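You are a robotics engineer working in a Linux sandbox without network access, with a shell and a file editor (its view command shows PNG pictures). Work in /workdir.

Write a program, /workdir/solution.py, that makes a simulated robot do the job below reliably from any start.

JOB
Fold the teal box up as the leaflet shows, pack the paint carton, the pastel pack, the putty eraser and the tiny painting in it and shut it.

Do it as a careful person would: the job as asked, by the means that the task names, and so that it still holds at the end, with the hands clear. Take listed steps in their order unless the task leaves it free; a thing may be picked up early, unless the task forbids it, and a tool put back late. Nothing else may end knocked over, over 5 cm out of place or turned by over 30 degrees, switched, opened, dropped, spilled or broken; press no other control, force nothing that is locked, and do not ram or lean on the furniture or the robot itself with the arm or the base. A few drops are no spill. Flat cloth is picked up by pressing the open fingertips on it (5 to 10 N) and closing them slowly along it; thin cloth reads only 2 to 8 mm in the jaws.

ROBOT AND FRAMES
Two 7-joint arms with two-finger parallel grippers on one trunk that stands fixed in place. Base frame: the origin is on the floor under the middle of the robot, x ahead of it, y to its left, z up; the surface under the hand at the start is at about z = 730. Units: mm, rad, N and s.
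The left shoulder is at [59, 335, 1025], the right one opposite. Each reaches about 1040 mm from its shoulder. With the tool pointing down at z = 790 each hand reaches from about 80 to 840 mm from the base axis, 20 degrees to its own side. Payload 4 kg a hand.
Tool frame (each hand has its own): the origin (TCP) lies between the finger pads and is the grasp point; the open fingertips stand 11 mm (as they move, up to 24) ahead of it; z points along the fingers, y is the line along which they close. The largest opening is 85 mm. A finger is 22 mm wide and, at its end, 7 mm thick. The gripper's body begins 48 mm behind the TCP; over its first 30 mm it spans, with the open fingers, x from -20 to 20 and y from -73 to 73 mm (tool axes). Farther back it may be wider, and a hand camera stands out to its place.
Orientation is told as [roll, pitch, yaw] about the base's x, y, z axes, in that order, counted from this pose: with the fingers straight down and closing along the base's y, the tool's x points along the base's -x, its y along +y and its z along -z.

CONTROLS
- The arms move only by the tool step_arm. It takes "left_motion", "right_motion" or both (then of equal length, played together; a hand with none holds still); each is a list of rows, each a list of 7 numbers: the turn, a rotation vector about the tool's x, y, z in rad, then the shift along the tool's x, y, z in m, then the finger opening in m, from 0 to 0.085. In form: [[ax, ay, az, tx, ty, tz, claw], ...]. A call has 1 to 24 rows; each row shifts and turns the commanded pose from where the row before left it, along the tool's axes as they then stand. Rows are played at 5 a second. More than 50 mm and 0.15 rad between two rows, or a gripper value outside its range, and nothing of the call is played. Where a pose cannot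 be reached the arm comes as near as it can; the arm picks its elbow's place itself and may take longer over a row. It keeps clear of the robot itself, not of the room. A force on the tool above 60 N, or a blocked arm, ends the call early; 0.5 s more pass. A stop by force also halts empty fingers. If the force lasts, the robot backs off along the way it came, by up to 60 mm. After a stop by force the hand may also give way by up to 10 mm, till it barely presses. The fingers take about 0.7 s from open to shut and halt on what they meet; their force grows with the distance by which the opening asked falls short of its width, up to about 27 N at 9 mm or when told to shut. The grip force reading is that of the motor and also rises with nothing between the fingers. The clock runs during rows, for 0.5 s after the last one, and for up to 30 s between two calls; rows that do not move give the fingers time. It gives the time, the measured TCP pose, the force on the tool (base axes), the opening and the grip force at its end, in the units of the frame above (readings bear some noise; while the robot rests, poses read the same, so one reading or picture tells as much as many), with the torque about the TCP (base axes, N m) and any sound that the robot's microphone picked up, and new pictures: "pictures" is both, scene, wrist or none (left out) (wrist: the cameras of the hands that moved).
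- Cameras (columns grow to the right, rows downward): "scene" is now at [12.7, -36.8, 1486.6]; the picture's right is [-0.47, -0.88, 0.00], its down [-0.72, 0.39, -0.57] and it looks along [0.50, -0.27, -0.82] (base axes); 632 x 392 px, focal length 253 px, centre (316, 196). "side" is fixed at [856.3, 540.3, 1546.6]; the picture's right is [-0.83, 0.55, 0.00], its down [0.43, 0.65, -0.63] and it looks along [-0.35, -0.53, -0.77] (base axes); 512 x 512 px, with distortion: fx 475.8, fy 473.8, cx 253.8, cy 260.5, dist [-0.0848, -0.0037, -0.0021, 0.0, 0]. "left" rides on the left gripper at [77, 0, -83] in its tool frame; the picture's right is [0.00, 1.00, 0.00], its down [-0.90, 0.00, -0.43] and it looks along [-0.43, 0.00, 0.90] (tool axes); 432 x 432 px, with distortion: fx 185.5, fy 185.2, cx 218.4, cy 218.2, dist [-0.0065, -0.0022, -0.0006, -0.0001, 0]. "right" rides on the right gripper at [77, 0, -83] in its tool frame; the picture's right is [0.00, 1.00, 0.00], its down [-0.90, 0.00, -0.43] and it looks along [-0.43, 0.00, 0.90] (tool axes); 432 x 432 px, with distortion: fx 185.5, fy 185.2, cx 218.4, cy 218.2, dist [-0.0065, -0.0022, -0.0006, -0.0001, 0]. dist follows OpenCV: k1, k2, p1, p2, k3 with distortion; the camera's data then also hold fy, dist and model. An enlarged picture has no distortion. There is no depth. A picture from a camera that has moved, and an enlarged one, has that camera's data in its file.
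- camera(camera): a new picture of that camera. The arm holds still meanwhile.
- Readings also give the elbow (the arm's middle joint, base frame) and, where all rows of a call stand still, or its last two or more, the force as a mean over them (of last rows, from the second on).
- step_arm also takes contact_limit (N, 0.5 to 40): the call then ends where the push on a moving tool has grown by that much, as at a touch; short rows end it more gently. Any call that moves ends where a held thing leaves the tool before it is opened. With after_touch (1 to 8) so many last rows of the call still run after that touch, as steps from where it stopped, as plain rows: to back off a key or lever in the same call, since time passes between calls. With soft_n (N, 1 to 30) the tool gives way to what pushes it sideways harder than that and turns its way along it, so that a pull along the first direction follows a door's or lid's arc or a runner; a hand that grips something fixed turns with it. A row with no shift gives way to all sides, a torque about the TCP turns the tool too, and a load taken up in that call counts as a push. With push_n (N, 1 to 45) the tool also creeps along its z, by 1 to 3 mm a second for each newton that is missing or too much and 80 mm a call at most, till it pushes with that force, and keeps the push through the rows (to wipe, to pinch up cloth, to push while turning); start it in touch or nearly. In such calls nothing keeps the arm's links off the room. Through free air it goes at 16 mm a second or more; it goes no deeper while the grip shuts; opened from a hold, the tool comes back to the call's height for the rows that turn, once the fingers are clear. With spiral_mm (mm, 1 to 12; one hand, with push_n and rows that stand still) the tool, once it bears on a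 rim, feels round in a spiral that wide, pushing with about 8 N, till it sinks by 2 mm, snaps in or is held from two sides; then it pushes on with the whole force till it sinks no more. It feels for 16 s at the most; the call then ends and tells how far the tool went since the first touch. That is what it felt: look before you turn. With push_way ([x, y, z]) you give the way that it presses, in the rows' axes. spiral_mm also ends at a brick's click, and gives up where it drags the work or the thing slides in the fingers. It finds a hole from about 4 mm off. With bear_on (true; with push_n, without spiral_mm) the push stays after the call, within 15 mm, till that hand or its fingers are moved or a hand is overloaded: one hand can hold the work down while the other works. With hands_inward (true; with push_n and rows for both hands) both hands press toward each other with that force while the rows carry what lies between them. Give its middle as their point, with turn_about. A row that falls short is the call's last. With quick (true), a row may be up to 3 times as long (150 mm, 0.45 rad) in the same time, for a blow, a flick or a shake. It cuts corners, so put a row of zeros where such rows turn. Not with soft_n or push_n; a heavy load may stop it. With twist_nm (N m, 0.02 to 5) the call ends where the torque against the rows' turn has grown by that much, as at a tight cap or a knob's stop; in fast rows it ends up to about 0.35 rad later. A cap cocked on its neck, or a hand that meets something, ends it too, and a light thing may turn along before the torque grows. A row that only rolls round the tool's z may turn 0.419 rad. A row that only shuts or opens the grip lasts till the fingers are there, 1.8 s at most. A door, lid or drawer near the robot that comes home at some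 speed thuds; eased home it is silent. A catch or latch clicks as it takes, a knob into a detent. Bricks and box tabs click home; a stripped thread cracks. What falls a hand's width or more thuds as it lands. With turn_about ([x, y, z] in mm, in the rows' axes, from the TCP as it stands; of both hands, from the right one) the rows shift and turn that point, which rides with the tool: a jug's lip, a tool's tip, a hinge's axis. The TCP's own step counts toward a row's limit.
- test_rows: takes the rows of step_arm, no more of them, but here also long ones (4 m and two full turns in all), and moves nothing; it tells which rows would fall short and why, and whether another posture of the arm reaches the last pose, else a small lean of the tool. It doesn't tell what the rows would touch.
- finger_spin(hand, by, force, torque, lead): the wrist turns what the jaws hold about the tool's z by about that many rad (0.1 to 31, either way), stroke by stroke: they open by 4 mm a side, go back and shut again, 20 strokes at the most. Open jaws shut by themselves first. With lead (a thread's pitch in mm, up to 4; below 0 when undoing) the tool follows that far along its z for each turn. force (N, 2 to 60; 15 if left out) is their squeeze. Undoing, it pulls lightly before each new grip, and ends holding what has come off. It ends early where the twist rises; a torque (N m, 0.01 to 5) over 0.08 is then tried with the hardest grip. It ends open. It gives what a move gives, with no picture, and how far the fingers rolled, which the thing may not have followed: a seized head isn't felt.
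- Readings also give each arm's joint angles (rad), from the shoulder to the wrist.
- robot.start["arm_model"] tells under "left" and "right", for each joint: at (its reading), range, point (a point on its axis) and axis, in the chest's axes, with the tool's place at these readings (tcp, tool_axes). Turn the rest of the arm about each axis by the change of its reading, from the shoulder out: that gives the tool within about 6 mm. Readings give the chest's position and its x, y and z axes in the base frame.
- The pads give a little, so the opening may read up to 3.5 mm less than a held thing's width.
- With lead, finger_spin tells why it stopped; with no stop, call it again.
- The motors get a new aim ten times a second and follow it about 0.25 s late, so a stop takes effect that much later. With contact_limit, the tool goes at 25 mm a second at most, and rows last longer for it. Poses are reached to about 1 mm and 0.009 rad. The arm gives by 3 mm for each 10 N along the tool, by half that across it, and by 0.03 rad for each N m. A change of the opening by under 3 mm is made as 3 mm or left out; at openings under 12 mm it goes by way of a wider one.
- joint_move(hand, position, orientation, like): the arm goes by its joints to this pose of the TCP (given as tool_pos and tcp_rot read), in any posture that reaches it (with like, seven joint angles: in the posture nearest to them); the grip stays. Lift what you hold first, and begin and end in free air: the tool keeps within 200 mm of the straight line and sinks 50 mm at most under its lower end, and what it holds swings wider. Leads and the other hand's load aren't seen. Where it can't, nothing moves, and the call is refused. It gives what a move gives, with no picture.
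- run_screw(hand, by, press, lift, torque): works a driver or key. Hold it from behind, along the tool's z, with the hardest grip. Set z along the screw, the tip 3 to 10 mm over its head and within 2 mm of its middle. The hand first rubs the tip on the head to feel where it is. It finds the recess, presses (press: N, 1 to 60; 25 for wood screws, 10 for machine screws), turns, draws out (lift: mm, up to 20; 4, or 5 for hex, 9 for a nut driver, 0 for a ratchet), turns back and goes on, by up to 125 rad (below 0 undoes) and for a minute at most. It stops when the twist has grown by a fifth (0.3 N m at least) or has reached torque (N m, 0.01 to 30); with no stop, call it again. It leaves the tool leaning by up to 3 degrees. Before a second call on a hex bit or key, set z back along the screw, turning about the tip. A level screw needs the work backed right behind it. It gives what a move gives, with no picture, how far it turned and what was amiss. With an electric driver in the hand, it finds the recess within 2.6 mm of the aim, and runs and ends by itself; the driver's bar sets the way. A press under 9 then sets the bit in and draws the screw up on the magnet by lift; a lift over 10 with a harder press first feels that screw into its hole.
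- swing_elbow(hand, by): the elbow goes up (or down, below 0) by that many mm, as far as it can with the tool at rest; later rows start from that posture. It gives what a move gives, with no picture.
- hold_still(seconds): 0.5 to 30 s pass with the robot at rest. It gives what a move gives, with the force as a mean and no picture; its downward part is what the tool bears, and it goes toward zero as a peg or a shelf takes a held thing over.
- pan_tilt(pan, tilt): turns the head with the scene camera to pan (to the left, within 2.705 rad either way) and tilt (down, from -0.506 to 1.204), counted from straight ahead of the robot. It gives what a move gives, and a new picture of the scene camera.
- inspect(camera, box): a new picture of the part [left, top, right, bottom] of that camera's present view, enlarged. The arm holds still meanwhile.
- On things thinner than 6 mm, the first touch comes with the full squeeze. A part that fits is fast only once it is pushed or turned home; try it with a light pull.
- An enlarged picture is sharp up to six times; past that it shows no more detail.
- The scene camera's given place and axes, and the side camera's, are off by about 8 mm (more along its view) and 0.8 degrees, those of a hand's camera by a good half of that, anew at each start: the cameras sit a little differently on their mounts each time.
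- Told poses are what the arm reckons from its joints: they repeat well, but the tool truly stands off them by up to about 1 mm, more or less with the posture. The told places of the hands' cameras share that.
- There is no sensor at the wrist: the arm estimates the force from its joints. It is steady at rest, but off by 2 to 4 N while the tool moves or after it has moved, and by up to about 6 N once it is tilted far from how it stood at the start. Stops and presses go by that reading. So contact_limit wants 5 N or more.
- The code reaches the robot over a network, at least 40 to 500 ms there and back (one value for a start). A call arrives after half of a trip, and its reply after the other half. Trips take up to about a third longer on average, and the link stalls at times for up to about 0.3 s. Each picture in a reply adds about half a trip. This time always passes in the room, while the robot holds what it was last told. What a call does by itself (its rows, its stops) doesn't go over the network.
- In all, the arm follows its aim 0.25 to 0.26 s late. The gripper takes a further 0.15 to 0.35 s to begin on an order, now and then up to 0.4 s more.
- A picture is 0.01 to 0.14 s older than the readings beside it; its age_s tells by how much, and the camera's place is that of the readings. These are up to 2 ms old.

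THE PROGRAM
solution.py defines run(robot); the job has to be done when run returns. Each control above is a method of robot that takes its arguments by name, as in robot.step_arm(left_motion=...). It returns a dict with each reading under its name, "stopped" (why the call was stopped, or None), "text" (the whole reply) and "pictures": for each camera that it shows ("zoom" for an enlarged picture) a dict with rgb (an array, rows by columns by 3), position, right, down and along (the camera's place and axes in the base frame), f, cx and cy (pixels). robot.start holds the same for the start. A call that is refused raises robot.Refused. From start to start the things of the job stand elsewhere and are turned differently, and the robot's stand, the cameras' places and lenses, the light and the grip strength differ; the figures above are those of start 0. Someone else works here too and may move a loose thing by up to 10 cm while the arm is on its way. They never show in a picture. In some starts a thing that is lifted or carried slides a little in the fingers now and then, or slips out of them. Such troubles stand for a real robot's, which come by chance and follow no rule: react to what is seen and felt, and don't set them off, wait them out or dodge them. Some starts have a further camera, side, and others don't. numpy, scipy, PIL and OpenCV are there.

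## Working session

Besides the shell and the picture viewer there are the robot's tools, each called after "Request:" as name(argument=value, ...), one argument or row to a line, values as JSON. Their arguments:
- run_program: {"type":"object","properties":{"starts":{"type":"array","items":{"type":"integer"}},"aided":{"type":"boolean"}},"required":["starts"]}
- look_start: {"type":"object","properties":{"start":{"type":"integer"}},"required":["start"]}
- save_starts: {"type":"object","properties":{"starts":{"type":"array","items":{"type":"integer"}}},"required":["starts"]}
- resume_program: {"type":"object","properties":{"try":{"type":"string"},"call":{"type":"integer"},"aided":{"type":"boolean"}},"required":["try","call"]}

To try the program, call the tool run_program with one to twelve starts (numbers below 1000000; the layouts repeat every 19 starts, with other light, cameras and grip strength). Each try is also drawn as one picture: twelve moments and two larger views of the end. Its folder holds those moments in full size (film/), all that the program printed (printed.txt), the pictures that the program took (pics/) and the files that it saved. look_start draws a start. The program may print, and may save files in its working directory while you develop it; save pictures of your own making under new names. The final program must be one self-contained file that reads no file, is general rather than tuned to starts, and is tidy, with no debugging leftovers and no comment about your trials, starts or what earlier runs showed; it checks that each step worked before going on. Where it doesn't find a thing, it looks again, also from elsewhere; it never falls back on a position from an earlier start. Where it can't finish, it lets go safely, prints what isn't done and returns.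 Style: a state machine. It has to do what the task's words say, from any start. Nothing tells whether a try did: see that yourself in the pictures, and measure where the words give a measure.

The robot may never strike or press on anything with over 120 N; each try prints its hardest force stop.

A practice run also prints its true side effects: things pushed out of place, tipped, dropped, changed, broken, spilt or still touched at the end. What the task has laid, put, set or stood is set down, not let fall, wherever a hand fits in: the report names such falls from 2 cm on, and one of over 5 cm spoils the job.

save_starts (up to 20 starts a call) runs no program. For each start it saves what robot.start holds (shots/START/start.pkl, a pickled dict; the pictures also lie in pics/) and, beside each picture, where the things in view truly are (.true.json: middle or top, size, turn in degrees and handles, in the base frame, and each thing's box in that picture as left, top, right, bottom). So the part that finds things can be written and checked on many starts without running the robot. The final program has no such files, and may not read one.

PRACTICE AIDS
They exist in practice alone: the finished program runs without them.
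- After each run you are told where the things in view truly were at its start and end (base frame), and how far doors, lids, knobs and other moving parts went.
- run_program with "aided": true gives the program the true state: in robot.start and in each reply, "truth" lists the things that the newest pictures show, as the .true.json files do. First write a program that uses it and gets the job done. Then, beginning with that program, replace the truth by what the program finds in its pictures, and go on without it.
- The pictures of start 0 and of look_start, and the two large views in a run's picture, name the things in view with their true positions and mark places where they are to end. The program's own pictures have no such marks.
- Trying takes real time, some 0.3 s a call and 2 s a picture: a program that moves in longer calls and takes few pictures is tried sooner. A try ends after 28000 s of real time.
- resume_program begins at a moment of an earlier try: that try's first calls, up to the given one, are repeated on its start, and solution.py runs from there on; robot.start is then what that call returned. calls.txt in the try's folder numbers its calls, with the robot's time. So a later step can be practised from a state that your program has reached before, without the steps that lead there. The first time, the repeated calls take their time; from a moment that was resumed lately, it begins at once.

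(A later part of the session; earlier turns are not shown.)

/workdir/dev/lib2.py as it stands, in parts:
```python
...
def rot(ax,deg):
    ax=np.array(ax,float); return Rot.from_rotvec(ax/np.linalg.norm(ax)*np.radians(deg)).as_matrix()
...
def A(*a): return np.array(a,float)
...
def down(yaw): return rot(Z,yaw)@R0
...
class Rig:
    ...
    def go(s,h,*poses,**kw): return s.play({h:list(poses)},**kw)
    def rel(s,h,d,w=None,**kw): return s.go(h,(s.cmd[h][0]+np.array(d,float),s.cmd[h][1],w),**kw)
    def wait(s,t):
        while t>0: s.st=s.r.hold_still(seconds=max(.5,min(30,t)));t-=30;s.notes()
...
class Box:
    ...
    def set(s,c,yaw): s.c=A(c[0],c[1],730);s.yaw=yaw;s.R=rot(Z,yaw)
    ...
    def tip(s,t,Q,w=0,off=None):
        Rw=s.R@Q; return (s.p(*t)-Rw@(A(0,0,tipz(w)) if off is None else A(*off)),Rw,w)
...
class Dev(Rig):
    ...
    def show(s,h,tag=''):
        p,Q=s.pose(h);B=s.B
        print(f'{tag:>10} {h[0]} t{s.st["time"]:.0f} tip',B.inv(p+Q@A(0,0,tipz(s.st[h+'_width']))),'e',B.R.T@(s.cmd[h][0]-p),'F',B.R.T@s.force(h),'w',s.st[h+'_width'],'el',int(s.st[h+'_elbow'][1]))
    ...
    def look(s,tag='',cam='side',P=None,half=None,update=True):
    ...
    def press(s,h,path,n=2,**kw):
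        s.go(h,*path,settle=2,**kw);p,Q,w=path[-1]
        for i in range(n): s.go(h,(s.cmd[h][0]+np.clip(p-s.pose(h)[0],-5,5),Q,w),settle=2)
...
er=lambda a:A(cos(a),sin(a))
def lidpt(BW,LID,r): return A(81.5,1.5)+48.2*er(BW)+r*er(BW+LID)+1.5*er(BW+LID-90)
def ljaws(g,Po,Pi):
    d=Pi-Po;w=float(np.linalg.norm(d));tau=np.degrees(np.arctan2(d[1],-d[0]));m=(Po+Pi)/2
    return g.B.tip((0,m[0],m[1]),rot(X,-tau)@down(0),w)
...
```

Request:
resume_program(
  try="033_start0",
  call=285,
  aided=true,
)

```text
start 0: the program ran to its end; ended at 732 s after 63 calls; force stops 0; side effects: set box flap is still touched; picture: runs/034_start0/film.png
truly, at the start (base frame, mm): teal box middle [501.0, 105.0, 731.0], turned -13.0 degrees; paint carton middle [368.0, -324.0, 740.0], turned 117.0 degrees; teal box inside top [501.0, 107.0, 733.0], turned -13.0 degrees; pastel pack middle [537.0, -263.0, 739.0], turned 101.0 degrees; putty eraser middle [642.0, -262.0, 738.0], turned -108.0 degrees; tiny painting middle [593.0, -140.0, 738.0], turned -158.0 degrees; teal box back wall middle [524.0, 208.0, 731.0], turned to -0.0 degrees (shut 90.0, open 0.0); teal box right back ear middle [646.0, 181.0, 731.0], turned to 0.0 degrees (shut 90.0, open 0.0); teal box left back ear middle [401.0, 235.0, 731.0], turned to 0.0 degrees (shut 90.0, open 0.0); teal box lid middle [546.0, 307.0, 731.0], turned to 0.0 degrees (shut 90.0, open 0.0); teal box right side middle [624.0, 78.0, 731.0], turned to 0.0 degrees (shut 90.0, open 0.0); teal box left side middle [378.0, 132.0, 731.0], turned to 0.0 degrees (shut 90.0, open 0.0); teal box front wall middle [478.0, 2.0, 731.0], turned to -0.0 degrees (shut 90.0, open 0.0); teal box right lid wing middle [659.0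, 285.0, 731.0], turned to 0.0 degrees (shut 90.0, open 0.0); teal box left lid wing middle [434.0, 335.0, 731.0], turned to 0.0 degrees (shut 90.0, open 0.0); teal box wall top middle [472.0, -25.0, 731.0], turned to -0.0 degrees (shut 90.0, open 0.0)
truly, at the end (base frame, mm): teal box middle [475.0, 60.0, 731.0], turned 0.0 degrees; paint carton middle [368.0, -324.0, 740.0], turned 117.0 degrees; teal box inside top [475.0, 62.0, 733.0], turned 0.0 degrees; pastel pack middle [537.0, -263.0, 739.0], turned 101.0 degrees; putty eraser middle [642.0, -262.0, 738.0], turned -108.0 degrees; tiny painting middle [593.0, -140.0, 738.0], turned -158.0 degrees; teal box lid flap middle [475.0, -6.0, 857.0], turned to 16.6 degrees (shut 90.0, open 0.0); teal box lid middle [475.0, 80.0, 816.0], turned to 67.4 degrees (shut 90.0, open 0.0); teal box back wall middle [475.0, 145.0, 756.0], turned to 83.7 degrees (shut 90.0, open 0.0); teal box wall top middle [475.0, -18.0, 780.0], turned to 87.3 degrees (shut 90.0, open 0.0); teal box left back ear middle [400.0, 139.0, 756.0], turned to 89.1 degrees (shut 90.0, open 0.0); teal box right back ear middle [550.0, 139.0, 756.0], turned to 89.1 degrees (shut 90.0, open 0.0); teal box inner wall middle [475.0, -14.0, 756.0], turned to 91.9 degrees (shut 90.0, open 0.0); teal box front wall middle [475.0, -21.0, 756.0], turned to 89.4 degrees (shut 90.0, open 0.0); teal box right lid wing middle [570.0, 69.0, 802.0], turned to 94.8 degrees (shut 90.0, open 0.0); teal box left lid wing middle [379.0, 68.0, 802.0], turned to 92.2 degrees (shut 90.0, open 0.0)
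truly, parts that move: teal box back wall turns from 90 (shut) to 0 (open) degrees: -0 at the start, -0.2 to 90.6 on the way, 83.7 at the end; teal box right back ear turns from 90 (shut) to 0 (open) degrees: 0 at the start, -8.6 to 147 on the way, 89.1 at the end; teal box left back ear turns from 90 (shut) to 0 (open) degrees: 0 at the start, -13.1 to 147.4 on the way, 89.1 at the end; teal box lid turns from 90 (shut) to 0 (open) degrees: 0 at the start, -0.3 to 91.6 on the way, 67.4 at the end; teal box right side turns from 90 (shut) to 0 (open) degrees: 0 at the start, 0 to 89.3 on the way, 89.1 at the end; teal box left side turns from 90 (shut) to 0 (open) degrees: 0 at the start, 0 to 89.3 on the way, 89.1 at the end; teal box front wall turns from 90 (shut) to 0 (open) degrees: -0 at the start, -0 to 90.5 on the way, 89.4 at the end; teal box right lid wing turns from 90 (shut) to 0 (open) degrees: 0 at the start, 0 to 158.9 on the way, 94.8 at the end
 F [-0.1  3.   0.2] w 50.4 el 687
           r t668 tip [  0.4 -94.8  38.2] e [-0.3  1.7 -0.2] F [ 0.5 -2.2  0.7] w 0.0 el -159
        40 t668 box [475.6  82.8] 0.5 tilt 4 FW=90 LID=24 LF=91 RB=90 BW=90 LB=90
           l t671 tip [ 0.3 59.4 61.9] e [-0.4 -1.6 -1.3] F [0.4 3.6 2.9] w 73.2 el 623
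           r t671 tip [  0.5 -95.8  37.6] e [-0.4  2.7  0.4] F [ 0.1 -3.7  1.3] w 0.0 el -159
        60 t671 box [475.6  82.8] 0.5 tilt 9 LID=34
           l t673 tip [-0.  48.2 60.4] e [ 0.1 -0.3 -1.2] F [0.4 2.4 2.3] w 83.2 el 554
           r t673 tip [  0.  -93.9  38.3] e [ 0.1  0.8 -0.3] F [-0.4 -1.2  0.8] w 0.0 el -159
        70 t673 box [475.6  82.8] 0.5 tilt 0 LID=61 RB=91
        70 t676 box [475.3  82.4] 0.4 tilt 0 LID=66 LF=90
           l t679 tip [ 0.5 47.7 59.3] e [-0.2  0.2 -1.7] F [0.9 0.4 2.5] w 81.6 el 554
     R off t679 box [475.3  71.4] 0.4 tilt 0 RB=90 LB=90
           r t682 tip [ -0.1 -97.5  62. ] e [ 0.1  0.7 -0.2] F [ 0.2 -1.   1.2] w 0.0 el -60
           l t682 tip [ 0.5 59.1 59.1] e [-0.1 -0.2 -1.5] F [0.6 2.4 3.5] w 81.6 el 555
      tuck t682 box [475.3  71.4] 0.4 tilt 0 FL=69 LID=66 BW=89
           r t685 tip [ -0.1 -82.2  54.5] e [ 0.1  1.7 -0. ] F [ 0.1 -2.1  0.1] w 0.0 el -53
           l t685 tip [ 0.4 59.  59.8] e [ 0.  -0.  -1.9] F [0.2 2.4 4.4] w 82.4 el 555
      tuck t685 box [475.3  71.4] 0.4 tilt 0 FL=88 LID=71 BW=84
           l t687 tip [ 0.6 48.9 59.5] e [-0.6 -1.7 -3.3] F [-1.7  5.8  7.7] w 84.4 el 532
           r t687 tip [ -0.7 -82.7  53.6] e [0.6 2.2 0.9] F [ 0.2 -2.5  0.7] w 0.0 el -52
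        74 t687 box [475.3  71.4] 0.4 tilt 0 FL=93 LID=68 BW=88
           l t689 tip [ 0.5 46.9 56.8] e [-0.5 -0.4 -3.1] F [-0.6  4.4  6.8] w 84.0 el 509
           r t689 tip [ -0.6 -81.9  54.1] e [0.6 1.4 0.4] F [ 1.8 -1.5  0.5] w 0.0 el -52
        78 t689 box [475.3  71.4] 0.4 tilt 0 FL=98 LID=70 BW=90
           l t691 tip [ 0.4 46.3 54.6] e [-0.4 -0.4 -3.2] F [-0.1  4.2  7.2] w 83.6 el 488
           r t691 tip [ -1.2 -81.7  54. ] e [1.1 1.2 0.5] F [ 0.2 -0.9  1.4] w 0.0 el -52
        82 t691 box [475.3  71.4] 0.4 tilt 0 FL=99 LID=73
  LEFT TOOL
     R off t692 box [475.   62.4] 0.0 tilt 0 FL=56 LID=78 BW=90
           r t696 tip [  0.3 -53.7  53.8] e [-0.2 -1.3 -5.8] F [-2.2  0.9 12.6] w 0.0 el -46
   pressed t707 box [475.   60.4] 0.0 tilt 0 FL=-1 LID=92 BW=87
     L off t709 box [475.   60.4] 0.0 tilt 0 FL=-3
     R off t710 box [475.   60.4] 0.0 tilt 0 FL=17 LID=67 BW=84
       end t732 box [475.   60.4] 0.0 tilt 0
```

```bash
cd /workdir; head -34 runs/034_start0/printed.txt | cut -c1-120
```

```text
     start t604 box [474.3  87.1] 0.5 tilt 0 FL=90 IW=91 FW=89 WT=88 LF=90 RS=89 LS=89 RW=95 LW=92
           l t608 tip [ -0.5 256.9 111.3] e [0.5 0.9 2.4] F [ 0.7 -1.1 -3. ] w 2.9 el 495
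      lift t608 box [474.3  87.1] 0.5 tilt 0 FL=58 LID=11 RB=88 BW=21
           l t612 tip [ -0.2 172.2 188.7] e [0.1 0.5 2. ] F [ 0.5  1.1 -3.3] w 2.9 el 342
      lift t612 box [474.3  87.1] 0.5 tilt 0 FL=51 LID=10 BW=54
           l t616 tip [ -0.1 256.8 112.2] e [ 0.2 -1.4  0. ] F [0.5 4.5 3.6] w 2.9 el 489
    let go t620 box [474.3  87.1] 0.5 tilt 0 FL=49 BW=18 LB=86
           l t627 tip [ -0.4 169.8 153. ] e [ 0.3 -0.3  1.3] F [-1.6  0.3  0.5] w 0.0 el 720
       end t627 box [474.3  87.1] 0.5 tilt 0 LID=27 BW=41
           l t630 tip [ -1.1 118.6 102. ] e [ 1.  -0.4  0.8] F [0.6 1.8 0.9] w 0.0 el 707
       low t630 box [474.3  87.1] 0.5 tilt 0 LID=30 BW=52
           l t633 tip [-0.6 83.7 58. ] e [ 0.5 -1.1  0.5] F [-0.6  3.2  3.5] w 0.0 el 692
       low t633 box [474.3  87.1] 0.5 tilt 0 LID=22 RB=89 BW=82 LB=89
           t644 box [474.3  87.1] 0.5 tilt 0 LID=21
      rest t649 box [475.6  82.8] 0.5 tilt 0 RB=88 BW=40 LB=86
  LEFT TOOL
           l t660 tip [  0.1 166.3 156.1] e [-0.1  0.4 -0.3] F [ 1.3 -0.4  1.5] w 0.0 el 720
       end t660 box [475.6  82.8] 0.5 tilt 0 LID=16
           l t662 tip [  0.1 118.1 103.3] e [-0.1  0.  -0.4] F [-1.1 -0.4  1.6] w 0.0 el 705
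       low t662 box [475.6  82.8] 0.5 tilt 0 LID=19 BW=62
           l t665 tip [-0.  83.5 59.2] e [ 0.  -0.9 -0.7] F [-1.1  2.1  3.8] w 0.0 el 691
       low t665 box [475.6  82.8] 0.5 tilt 0 LID=21 RB=89 BW=86 LB=89
           r t665 tip [  0.2 -93.6  38.2] e [-0.1  0.5 -0.2] F [ 1.  -0.1  0.3] w 0.0 el -159
           l t668 tip [ 0.2 73.2 58.2] e [-0.2 -1.  -1.1] F [-0.1  3.   0.2] w 50.4 el 687
           r t668 tip [  0.4 -94.8  38.2] e [-0.3  1.7 -0.2] F [ 0.5 -2.2  0.7] w 0.0 el -159
        40 t668 box [475.6  82.8] 0.5 tilt 4 FW=90 LID=24 LF=91 RB=90 BW=90 LB=90
           l t671 tip [ 0.3 59.4 61.9] e [-0.4 -1.6 -1.3] F [0.4 3.6 2.9] w 73.2 el 623
           r t671 tip [  0.5 -95.8  37.6] e [-0.4  2.7  0.4] F [ 0.1 -3.7  1.3] w 0.0 el -159
        60 t671 box [475.6  82.8] 0.5 tilt 9 LID=34
           l t673 tip [-0.  48.2 60.4] e [ 0.1 -0.3 -1.2] F [0.4 2.4 2.3] w 83.2 el 554
           r t673 tip [  0.  -93.9  38.3] e [ 0.1  0.8 -0.3] F [-0.4 -1.2  0.8] w 0.0 el -159
        70 t673 box [475.6  82.8] 0.5 tilt 0 LID=61 RB=91
        70 t676 box [475.3  82.4] 0.4 tilt 0 LID=66 LF=90
           l t679 tip [ 0.5 47.7 59.3] e [-0.2  0.2 -1.7] F [0.9 0.4 2.5] w 81.6 el 554
```

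View /workdir/runs/034_start0/film.png

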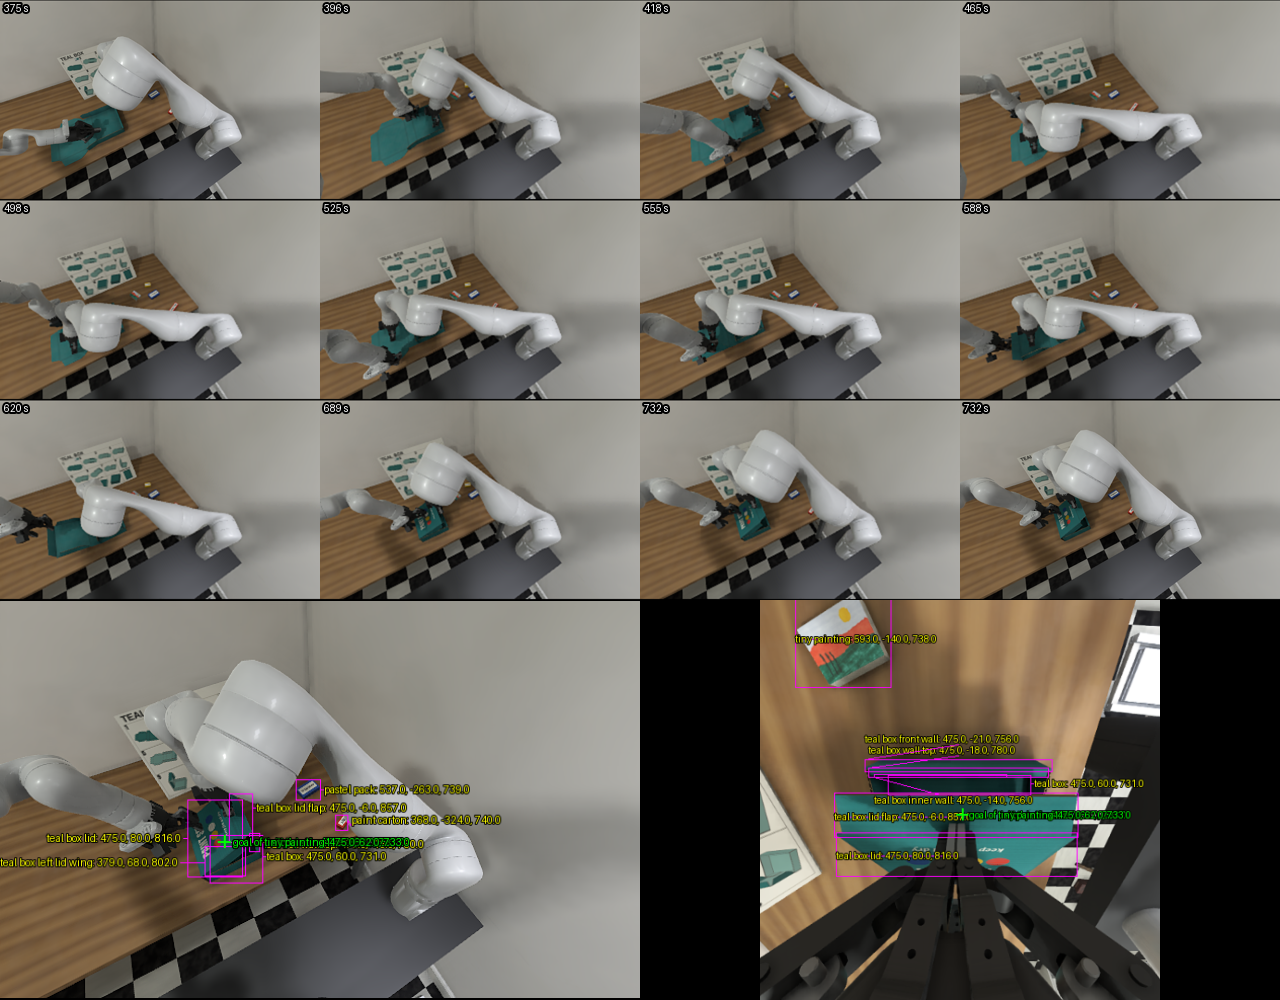

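```bash
cd /workdir; ls runs/034_start0/pics/*side.png | tail -16 | tr '\n' ' '; python3 - <<'EOF'
import cv2,glob,numpy as np
fs=sorted(glob.glob('runs/034_start0/pics/*side.png'))[-15:-3]
ims=[]
for f in fs:
    im=cv2.imread(f)[190:330,230:400];im=cv2.resize(im,None,fx=2,fy=2,interpolation=cv2.INTER_CUBIC);im=cv2.convertScaleAbs(im,alpha=1.6)
    cv2.putText(im,f[-12:-9],(2,14),0,.5,(0,255,255));ims.append(im)
cv2.imwrite('pics/m.png',np.vstack([np.hstack(ims[i:i+4]) for i in(0,4,8)]))
EOF
```

```text
runs/034_start0/pics/367_side.png runs/034_start0/pics/369_side.png runs/034_start0/pics/371_side.png runs/034_start0/pics/373_side.png runs/034_start0/pics/375_side.png runs/034_start0/pics/378_side.png runs/034_start0/pics/380_side.png runs/034_start0/pics/382_side.png runs/034_start0/pics/384_side.png runs/034_start0/pics/386_side.png runs/034_start0/pics/389_side.png runs/034_start0/pics/391_side.png runs/034_start0/pics/393_side.png runs/034_start0/pics/396_side.png runs/034_start0/pics/398_side.png runs/034_start0/pics/400_side.png 
```

View /workdir/pics/m.png

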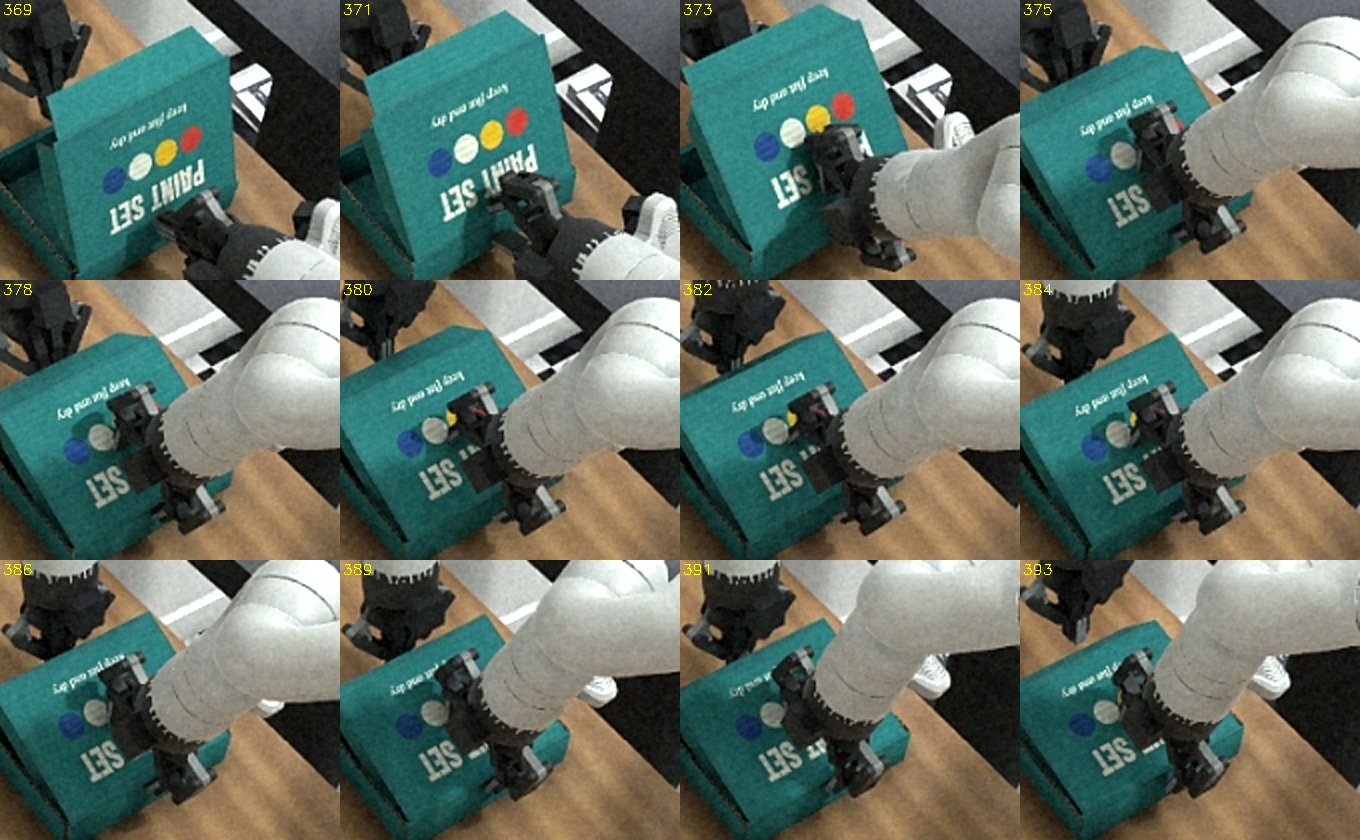

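```bash
cd /workdir; awk '$2>670 && $2<680' runs/034_start0/calls.txt
cat > dev/e18.py <<'EOF'
def run(robot):
    g=Dev(robot);B=g.B;g.look('start');B.set((475.3,82.4),.4)
    T=rot(X,25)@down(90)
    def lk(t):
        r=robot.camera(camera='side');th={x['name']:x for x in r['truth']}
        print(t,round(g.st['time'],1),[(n[9:],th[n].get('centre'),th[n].get('now'),th[n].get('tilt')) for n in('teal box','teal box lid','teal box back wall','teal box lid flap') if n in th])
    lk('a')
    for v in(-95,-98,-103,-110):
        g.go(R,B.tip((0,v,38),T),settle=1);g.show(R);g.show(L);lk(v)
    g.wait(4);lk('w')
    g.go(R,B.tip((0,-125,45),T),settle=1);lk('125');g.go(R,B.tip((0,-125,74),down(90)),settle=1);g.show(L);lk('up')
EOF
cat dev/lib2.py dev/e18.py > solution.py
```

```text
319 671.1 s step_arm
320 671.4 s camera
321 673.4 s step_arm
322 673.7 s camera
323 675.2 s step_arm
324 676.5 s step_arm
325 676.8 s camera
326 678.9 s step_arm
327 679.2 s camera
```

Request:
resume_program(
  try="034_start0",
  call=324,
  aided=true,
)

```text
start 0: the program ran to its end; ended at 692 s after 16 calls; force stops 0; side effects: set box lid is still touched; picture: runs/035_start0/film.png
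truly, at the start (base frame, mm): teal box middle [501.0, 105.0, 731.0], turned -13.0 degrees; paint carton middle [368.0, -324.0, 740.0], turned 117.0 degrees; teal box inside top [501.0, 107.0, 733.0], turned -13.0 degrees; pastel pack middle [537.0, -263.0, 739.0], turned 101.0 degrees; putty eraser middle [642.0, -262.0, 738.0], turned -108.0 degrees; tiny painting middle [593.0, -140.0, 738.0], turned -158.0 degrees; teal box back wall middle [524.0, 208.0, 731.0], turned to -0.0 degrees (shut 90.0, open 0.0); teal box right back ear middle [646.0, 181.0, 731.0], turned to 0.0 degrees (shut 90.0, open 0.0); teal box left back ear middle [401.0, 235.0, 731.0], turned to 0.0 degrees (shut 90.0, open 0.0); teal box lid middle [546.0, 307.0, 731.0], turned to 0.0 degrees (shut 90.0, open 0.0); teal box right side middle [624.0, 78.0, 731.0], turned to 0.0 degrees (shut 90.0, open 0.0); teal box left side middle [378.0, 132.0, 731.0], turned to 0.0 degrees (shut 90.0, open 0.0); teal box front wall middle [478.0, 2.0, 731.0], turned to -0.0 degrees (shut 90.0, open 0.0); teal box right lid wing middle [659.0, 285.0, 731.0], turned to 0.0 degrees (shut 90.0, open 0.0); teal box left lid wing middle [434.0, 335.0, 731.0], turned to 0.0 degrees (shut 90.0, open 0.0); teal box wall top middle [472.0, -25.0, 731.0], turned to -0.0 degrees (shut 90.0, open 0.0)
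truly, at the end (base frame, mm): teal box middle [475.0, 79.0, 731.0], turned 0.0 degrees; paint carton middle [368.0, -324.0, 740.0], turned 117.0 degrees; pastel pack middle [537.0, -263.0, 739.0], turned 101.0 degrees; putty eraser middle [642.0, -262.0, 738.0], turned -108.0 degrees; tiny painting middle [593.0, -140.0, 738.0], turned -158.0 degrees; teal box lid flap middle [476.0, 0.0, 827.0], turned to 48.4 degrees (shut 90.0, open 0.0); teal box lid middle [475.0, 89.0, 808.0], turned to 67.9 degrees (shut 90.0, open 0.0); teal box back wall middle [475.0, 160.0, 756.0], turned to 90.5 degrees (shut 90.0, open 0.0); teal box wall top middle [476.0, 0.0, 780.0], turned to 87.1 degrees (shut 90.0, open 0.0); teal box front wall middle [476.0, -3.0, 756.0], turned to 89.4 degrees (shut 90.0, open 0.0); teal box inner wall middle [476.0, 4.0, 756.0], turned to 92.0 degrees (shut 90.0, open 0.0); teal box right lid wing middle [570.0, 80.0, 792.0], turned to 95.1 degrees (shut 90.0, open 0.0); teal box left lid wing middle [379.0, 79.0, 792.0], turned to 92.4 degrees (shut 90.0, open 0.0); teal box right side middle [577.0, 80.0, 756.0], turned to 89.1 degrees (shut 90.0, open 0.0); teal box left side middle [373.0, 78.0, 756.0], turned to 89.1 degrees (shut 90.0, open 0.0); box leaflet middle [849.0, -7.0, 863.0], turned -85.0 degrees
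truly, parts that move: teal box back wall turns from 90 (shut) to 0 (open) degrees: -0 at the start, -0 to 90.6 on the way, 90.5 at the end; teal box right back ear turns from 90 (shut) to 0 (open) degrees: 0 at the start, 0 to 90.8 on the way, 90 at the end; teal box left back ear turns from 90 (shut) to 0 (open) degrees: 0 at the start, 0 to 90.7 on the way, 90 at the end; teal box lid turns from 90 (shut) to 0 (open) degrees: 0 at the start, -0.4 to 68.1 on the way, 67.9 at the end; teal box right side turns from 90 (shut) to 0 (open) degrees: 0 at the start, 0 to 89.1 on the way, 89.1 at the end; teal box left side turns from 90 (shut) to 0 (open) degrees: 0 at the start, 0 to 89.1 on the way, 89.1 at the end; teal box front wall turns from 90 (shut) to 0 (open) degrees: -0 at the start, -0 to 90.5 on the way, 89.4 at the end; teal box right lid wing turns from 90 (shut) to 0 (open) degrees: 0 at the start, 0 to 95.2 on the way, 95.1 at the end
     start t676 box [475.3  82.4] 0.4 tilt 0 WT=87 FW=90 LID=66 IW=92 FL=48 BW=90 RB=91 LB=91 RW=95 LW=92
a 676.5 [('', [475.0, 82.0, 731.0], None, 0), ('lid', [475.0, 93.0, 810.0], 66.3, None), ('back wall', [475.0, 164.0, 756.0], 90.5, None), ('lid flap', [476.0, 5.0, 831.0], 48.4, None)]
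           r t678 tip [  0.1 -94.2  37.6] e [-0.2 -0.8  0.4] F [0.3 0.2 1.2] w 0.0 el -160
           l t678 tip [ 0.7 47.5 58.8] e [0.3 0.1 0. ] F [0.8 2.  2.1] w 82.0 el 554
-95 678.4 [('', [475.0, 82.0, 731.0], None, 0), ('lid', [475.0, 91.0, 807.0], 68.1, None), ('back wall', [475.0, 163.0, 756.0], 90.5, None), ('lid flap', [475.0, 3.0, 826.0], 48.4, None)]
           r t680 tip [ -0.4 -97.1  37.4] e [ 0.3 -0.8  0.7] F [-0.3  2.6  0.8] w 0.0 el -162
           l t680 tip [ 0.7 47.2 58.7] e [0.3 0.3 0. ] F [0.7 1.  2.3] w 81.6 el 554
-98 680.0 [('', [475.0, 79.0, 731.0], None, 0), ('lid', [475.0, 89.0, 808.0], 68.0, None), ('back wall', [474.0, 160.0, 756.0], 90.5, None), ('lid flap', [476.0, 0.0, 827.0], 48.4, None)]
           r t682 tip [   0.  -102.6   37.4] e [-0.1 -0.3  0.7] F [-0.3  2.6  0.7] w 0.0 el -164
           l t682 tip [ 0.7 47.2 58.7] e [0.3 0.3 0. ] F [0.5 0.8 2.3] w 81.6 el 554
-103 681.5 [('', [475.0, 79.0, 731.0], None, 0), ('lid', [475.0, 89.0, 808.0], 68.0, None), ('back wall', [474.0, 160.0, 756.0], 90.5, None), ('lid flap', [476.0, 0.0, 827.0], 48.4, None)]
           r t683 tip [   0.3 -109.6   38. ] e [-0.4 -0.3  0.1] F [-0.6  2.2  0.8] w 0.0 el -168
           l t683 tip [ 0.7 47.3 58.7] e [0.3 0.2 0. ] F [0.4 0.6 2.5] w 81.6 el 554
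-110 683.0 [('', [475.0, 79.0, 731.0], None, 0), ('lid', [475.0, 89.0, 808.0], 67.9, None), ('back wall', [474.0, 160.0, 756.0], 90.5, None), ('lid flap', [476.0, 0.0, 827.0], 48.4, None)]
w 688.2 [('', [475.0, 79.0, 731.0], None, 0), ('lid', [475.0, 89.0, 808.0], 67.9, None), ('back wall', [474.0, 160.0, 756.0], 90.5, None), ('lid flap', [476.0, 0.0, 827.0], 48.4, None)]
125 689.7 [('', [475.0, 79.0, 731.0], None, 0), ('lid', [475.0, 89.0, 808.0], 67.9, None), ('back wall', [475.0, 160.0, 756.0], 90.5, None), ('lid flap', [476.0, 0.0, 827.0], 48.4, None)]
           l t692 tip [ 0.8 47.3 58.7] e [0.2 0.2 0. ] F [0.6 0.2 2.4] w 81.6 el 554
up 691.9 [('', [475.0, 79.0, 731.0], None, 0), ('lid', [475.0, 89.0, 808.0], 67.9, None), ('back wall', [475.0, 160.0, 756.0], 90.5, None), ('lid flap', [476.0, 0.0, 827.0], 48.4, None)]
```

```bash
cd /workdir; tail -3 runs/035_start0/calls.txt
cat >> dev/lib2.py <<'EOF'
def tuck(g):
    B=g.B;B0=Box(B.c[:2],B.yaw)
    def lk(t):
        g.look(t);B.set(B0.c[:2],B0.yaw)
    g.press(L,[ljaws(g,A(84,40),lidpt(90,70,75))],n=1);lk('70')
    H=A(81.5,49.6)+152.4*er(160)
    def at(FL,dz=0):
        t=H+40*er(160+FL)+1.5*er(70+FL);return B.tip((0,t[0]-11,max(53,t[1]-8+dz)),down(90))
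    for k in([45,55,65,75],[85,95,99]):
        g.go(R,*[at(a) for a in k],step=4,settle=2);g.show(R);g.show(L);lk('tuck')
    g.press(R,[B.tip((0,-70.5-11,53),down(90))],n=1);g.show(R);lk('in')
    for a in(76,82,86,90):
        g.go(L,ljaws(g,A(85,38),lidpt(90,a,74)),step=3,settle=2);g.show(L);g.show(R);lk(str(a))
    g.go(R,B.tip((0,-90,55),down(90)),step=2);lk('R off')
    g.go(R,B.tip((0,-100,60),down(90)),B.tip((0,-100,100),down(90)),B.tip((0,-55,100),down(90)),settle=1);g.look('R up')
    g.go(R,B.tip((0,-55,60),down(90)),B.tip((0,-55,48),down(90)),step=6,settle=2);g.show(R);g.wait(10);g.look('pressed')
    g.rel(L,[0,20,60]);g.look('L off');g.rel(R,[0,0,120]);g.look('R off');g.wait(20);g.look('end',P=(0,0,40),half=70)
EOF
cat > dev/e18.py <<'EOF'
def run(robot):
    g=Dev(robot);B=g.B;g.look('start');tuck(g)
EOF
cat dev/lib2.py dev/e18.py > solution.py
```

```text
338 690.0 s camera
339 691.9 s step_arm
340 692.1 s camera
```

Request:
resume_program(
  try="035_start0",
  call=339,
  aided=true,
)

```text
start 0: the program ran to its end; ended at 755 s after 32 calls; force stops 0; side effects: none; picture: runs/036_start0/film.png
truly, at the start (base frame, mm): teal box middle [501.0, 105.0, 731.0], turned -13.0 degrees; paint carton middle [368.0, -324.0, 740.0], turned 117.0 degrees; teal box inside top [501.0, 107.0, 733.0], turned -13.0 degrees; pastel pack middle [537.0, -263.0, 739.0], turned 101.0 degrees; putty eraser middle [642.0, -262.0, 738.0], turned -108.0 degrees; tiny painting middle [593.0, -140.0, 738.0], turned -158.0 degrees; teal box back wall middle [524.0, 208.0, 731.0], turned to -0.0 degrees (shut 90.0, open 0.0); teal box right back ear middle [646.0, 181.0, 731.0], turned to 0.0 degrees (shut 90.0, open 0.0); teal box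 left back ear middle [401.0, 235.0, 731.0], turned to 0.0 degrees (shut 90.0, open 0.0); teal box lid middle [546.0, 307.0, 731.0], turned to 0.0 degrees (shut 90.0, open 0.0); teal box right side middle [624.0, 78.0, 731.0], turned to 0.0 degrees (shut 90.0, open 0.0); teal box left side middle [378.0, 132.0, 731.0], turned to 0.0 degrees (shut 90.0, open 0.0); teal box front wall middle [478.0, 2.0, 731.0], turned to -0.0 degrees (shut 90.0, open 0.0); teal box right lid wing middle [659.0, 285.0, 731.0], turned to 0.0 degrees (shut 90.0, open 0.0); teal box left lid wing middle [434.0, 335.0, 731.0], turned to 0.0 degrees (shut 90.0, open 0.0); teal box wall top middle [472.0, -25.0, 731.0], turned to -0.0 degrees (shut 90.0, open 0.0)
truly, at the end (base frame, mm): teal box middle [474.0, 77.0, 731.0], turned 0.0 degrees; paint carton middle [368.0, -324.0, 740.0], turned 117.0 degrees; teal box inside top [474.0, 79.0, 733.0], turned 0.0 degrees; pastel pack middle [537.0, -263.0, 739.0], turned 101.0 degrees; putty eraser middle [642.0, -262.0, 738.0], turned -108.0 degrees; tiny painting middle [593.0, -140.0, 738.0], turned -158.0 degrees; teal box back wall middle [474.0, 160.0, 756.0], turned to 87.5 degrees (shut 90.0, open 0.0); teal box lid middle [474.0, 84.0, 778.0], turned to 93.7 degrees (shut 90.0, open 0.0); teal box right back ear middle [548.0, 156.0, 756.0], turned to 89.4 degrees (shut 90.0, open 0.0); teal box left back ear middle [399.0, 155.0, 756.0], turned to 89.4 degrees (shut 90.0, open 0.0); teal box wall top middle [475.0, -1.0, 780.0], turned to 85.7 degrees (shut 90.0, open 0.0); teal box right lid wing middle [570.0, 82.0, 759.0], turned to 94.5 degrees (shut 90.0, open 0.0); teal box left lid wing middle [378.0, 81.0, 759.0], turned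 to 92.1 degrees (shut 90.0, open 0.0); teal box right side middle [576.0, 78.0, 756.0], turned to 89.4 degrees (shut 90.0, open 0.0); teal box left side middle [372.0, 76.0, 756.0], turned to 89.4 degrees (shut 90.0, open 0.0); teal box lid flap middle [474.0, 7.0, 757.0], turned to 85.8 degrees (shut 90.0, open 0.0)
truly, parts that move: teal box back wall turns from 90 (shut) to 0 (open) degrees: -0 at the start, -0 to 90.5 on the way, 87.5 at the end; teal box right back ear turns from 90 (shut) to 0 (open) degrees: 0 at the start, 0 to 90.8 on the way, 89.4 at the end; teal box left back ear turns from 90 (shut) to 0 (open) degrees: 0 at the start, 0 to 90.7 on the way, 89.4 at the end; teal box lid turns from 90 (shut) to 0 (open) degrees: 0 at the start, 0 to 93.7 on the way, 93.7 at the end; teal box right side turns from 90 (shut) to 0 (open) degrees: 0 at the start, 0 to 89.4 on the way, 89.4 at the end; teal box left side turns from 90 (shut) to 0 (open) degrees: 0 at the start, 0 to 89.4 on the way, 89.4 at the end; teal box front wall turns from 90 (shut) to 0 (open) degrees: -0 at the start, -0 to 89.8 on the way, 89.4 at the end; teal box right lid wing turns from 90 (shut) to 0 (open) degrees: 0 at the start, 0 to 95.1 on the way, 94.5 at the end
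     start t692 box [475.4  79.1] 0.4 tilt 0 FL=48 LID=68 BW=90 WT=87 FW=89 IW=92 RB=90 LB=90 RW=95 LW=92 RS=89
        70 t695 box [474.4  76.4] 0.4 tilt 0 
           r t698 tip [ -0.  -97.8  61.5] e [-0.   0.8  0.3] F [-0.5 -0.1  1.3] w 0.0 el -57
           l t698 tip [-0.3 48.2 58.4] e [ 0.5 -0.8 -0.1] F [0.5 0.9 3.6] w 81.6 el 550
      tuck t698 box [474.4  77.4] 0.4 tilt 0 FL=75 LID=70 BW=89
           r t701 tip [  0.5 -83.4  54.7] e [-0.5  1.4  0. ] F [-0.5 -2.2 -0.5] w 0.0 el -49
           l t701 tip [-0.3 48.9 58.9] e [ 0.5 -1.3 -0.3] F [-0.1  2.3  3.8] w 82.4 el 550
      tuck t701 box [474.1  79.7] 0.7 tilt 0 FL=93 LID=72 BW=87
           r t704 tip [  0.4 -82.5  52.9] e [-0.8  1.6  0.1] F [-0.2 -2.  -0.7] w 0.0 el -49
        in t704 box [474.1  79.7] 0.7 tilt 0 FL=95
           l t706 tip [ 0.3 48.4 55.5] e [-0.3 -0.7 -1.3] F [1.6 1.4 6.5] w 82.8 el 525
           r t706 tip [  0.  -82.   52.2] e [-0.4  1.1  0.8] F [-1.7 -2.3  0.3] w 0.0 el -48
        76 t706 box [474.4  79.8] 0.5 tilt 0 LID=78 BW=86
           l t708 tip [-0.1 48.1 51.2] e [ 0.1 -1.2 -1.1] F [1.4 0.7 4.8] w 80.9 el 493
           r t708 tip [ -0.2 -81.   52.9] e [-0.2  0.2  0.1] F [-1.  -0.8  0.2] w 0.0 el -48
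        82 t708 box [474.4  80.4] 0.4 tilt 0 FL=92 LID=84
           l t710 tip [-0.2 47.  48.8] e [ 0.2 -0.5 -1. ] F [0.8 1.4 5.4] w 80.9 el 473
           r t710 tip [ -0.2 -81.1  52.9] e [-0.2  0.3  0.1] F [-1.5  0.1 -0.2] w 0.0 el -48
        86 t710 box [473.9  79.6] 0.5 tilt 0 FL=91 LID=87
           l t711 tip [-0.2 46.7 44.7] e [ 0.2 -0.5 -0.2] F [0.2 1.1 4.5] w 78.4 el 449
           r t711 tip [ -0.2 -80.7  53.1] e [-0.3 -0.1 -0.1] F [-1.1  1.5  0.7] w 0.0 el -48
        90 t711 box [473.6  79.4] 0.4 tilt 0 FL=88 LID=92 WT=86 IW=93
     R off t713 box [473.6  79.4] 0.4 tilt 0 
      R up t715 box [473.6  78.6] 0.3 tilt 0 
           r t719 tip [  0.3 -55.2  48.7] e [-0.3  0.2 -0.7] F [-0.2  2.4  3.3] w 0.0 el -37
   pressed t730 box [474.4  77.1] 0.4 tilt 0 FL=86 LID=94
     L off t732 box [474.4  77. ] 0.4 tilt 0 LS=89
     R off t734 box [474.4  77.1] 0.5 tilt 0 
       end t755 box [474.4  77.1] 0.5 tilt 0
```

```bash
cd /workdir
cp dev/lib2.py dev/lib2_ok.py; ls runs/036_start0/pics | tail -2
```

```text
430_zoom.json
430_zoom.png
```

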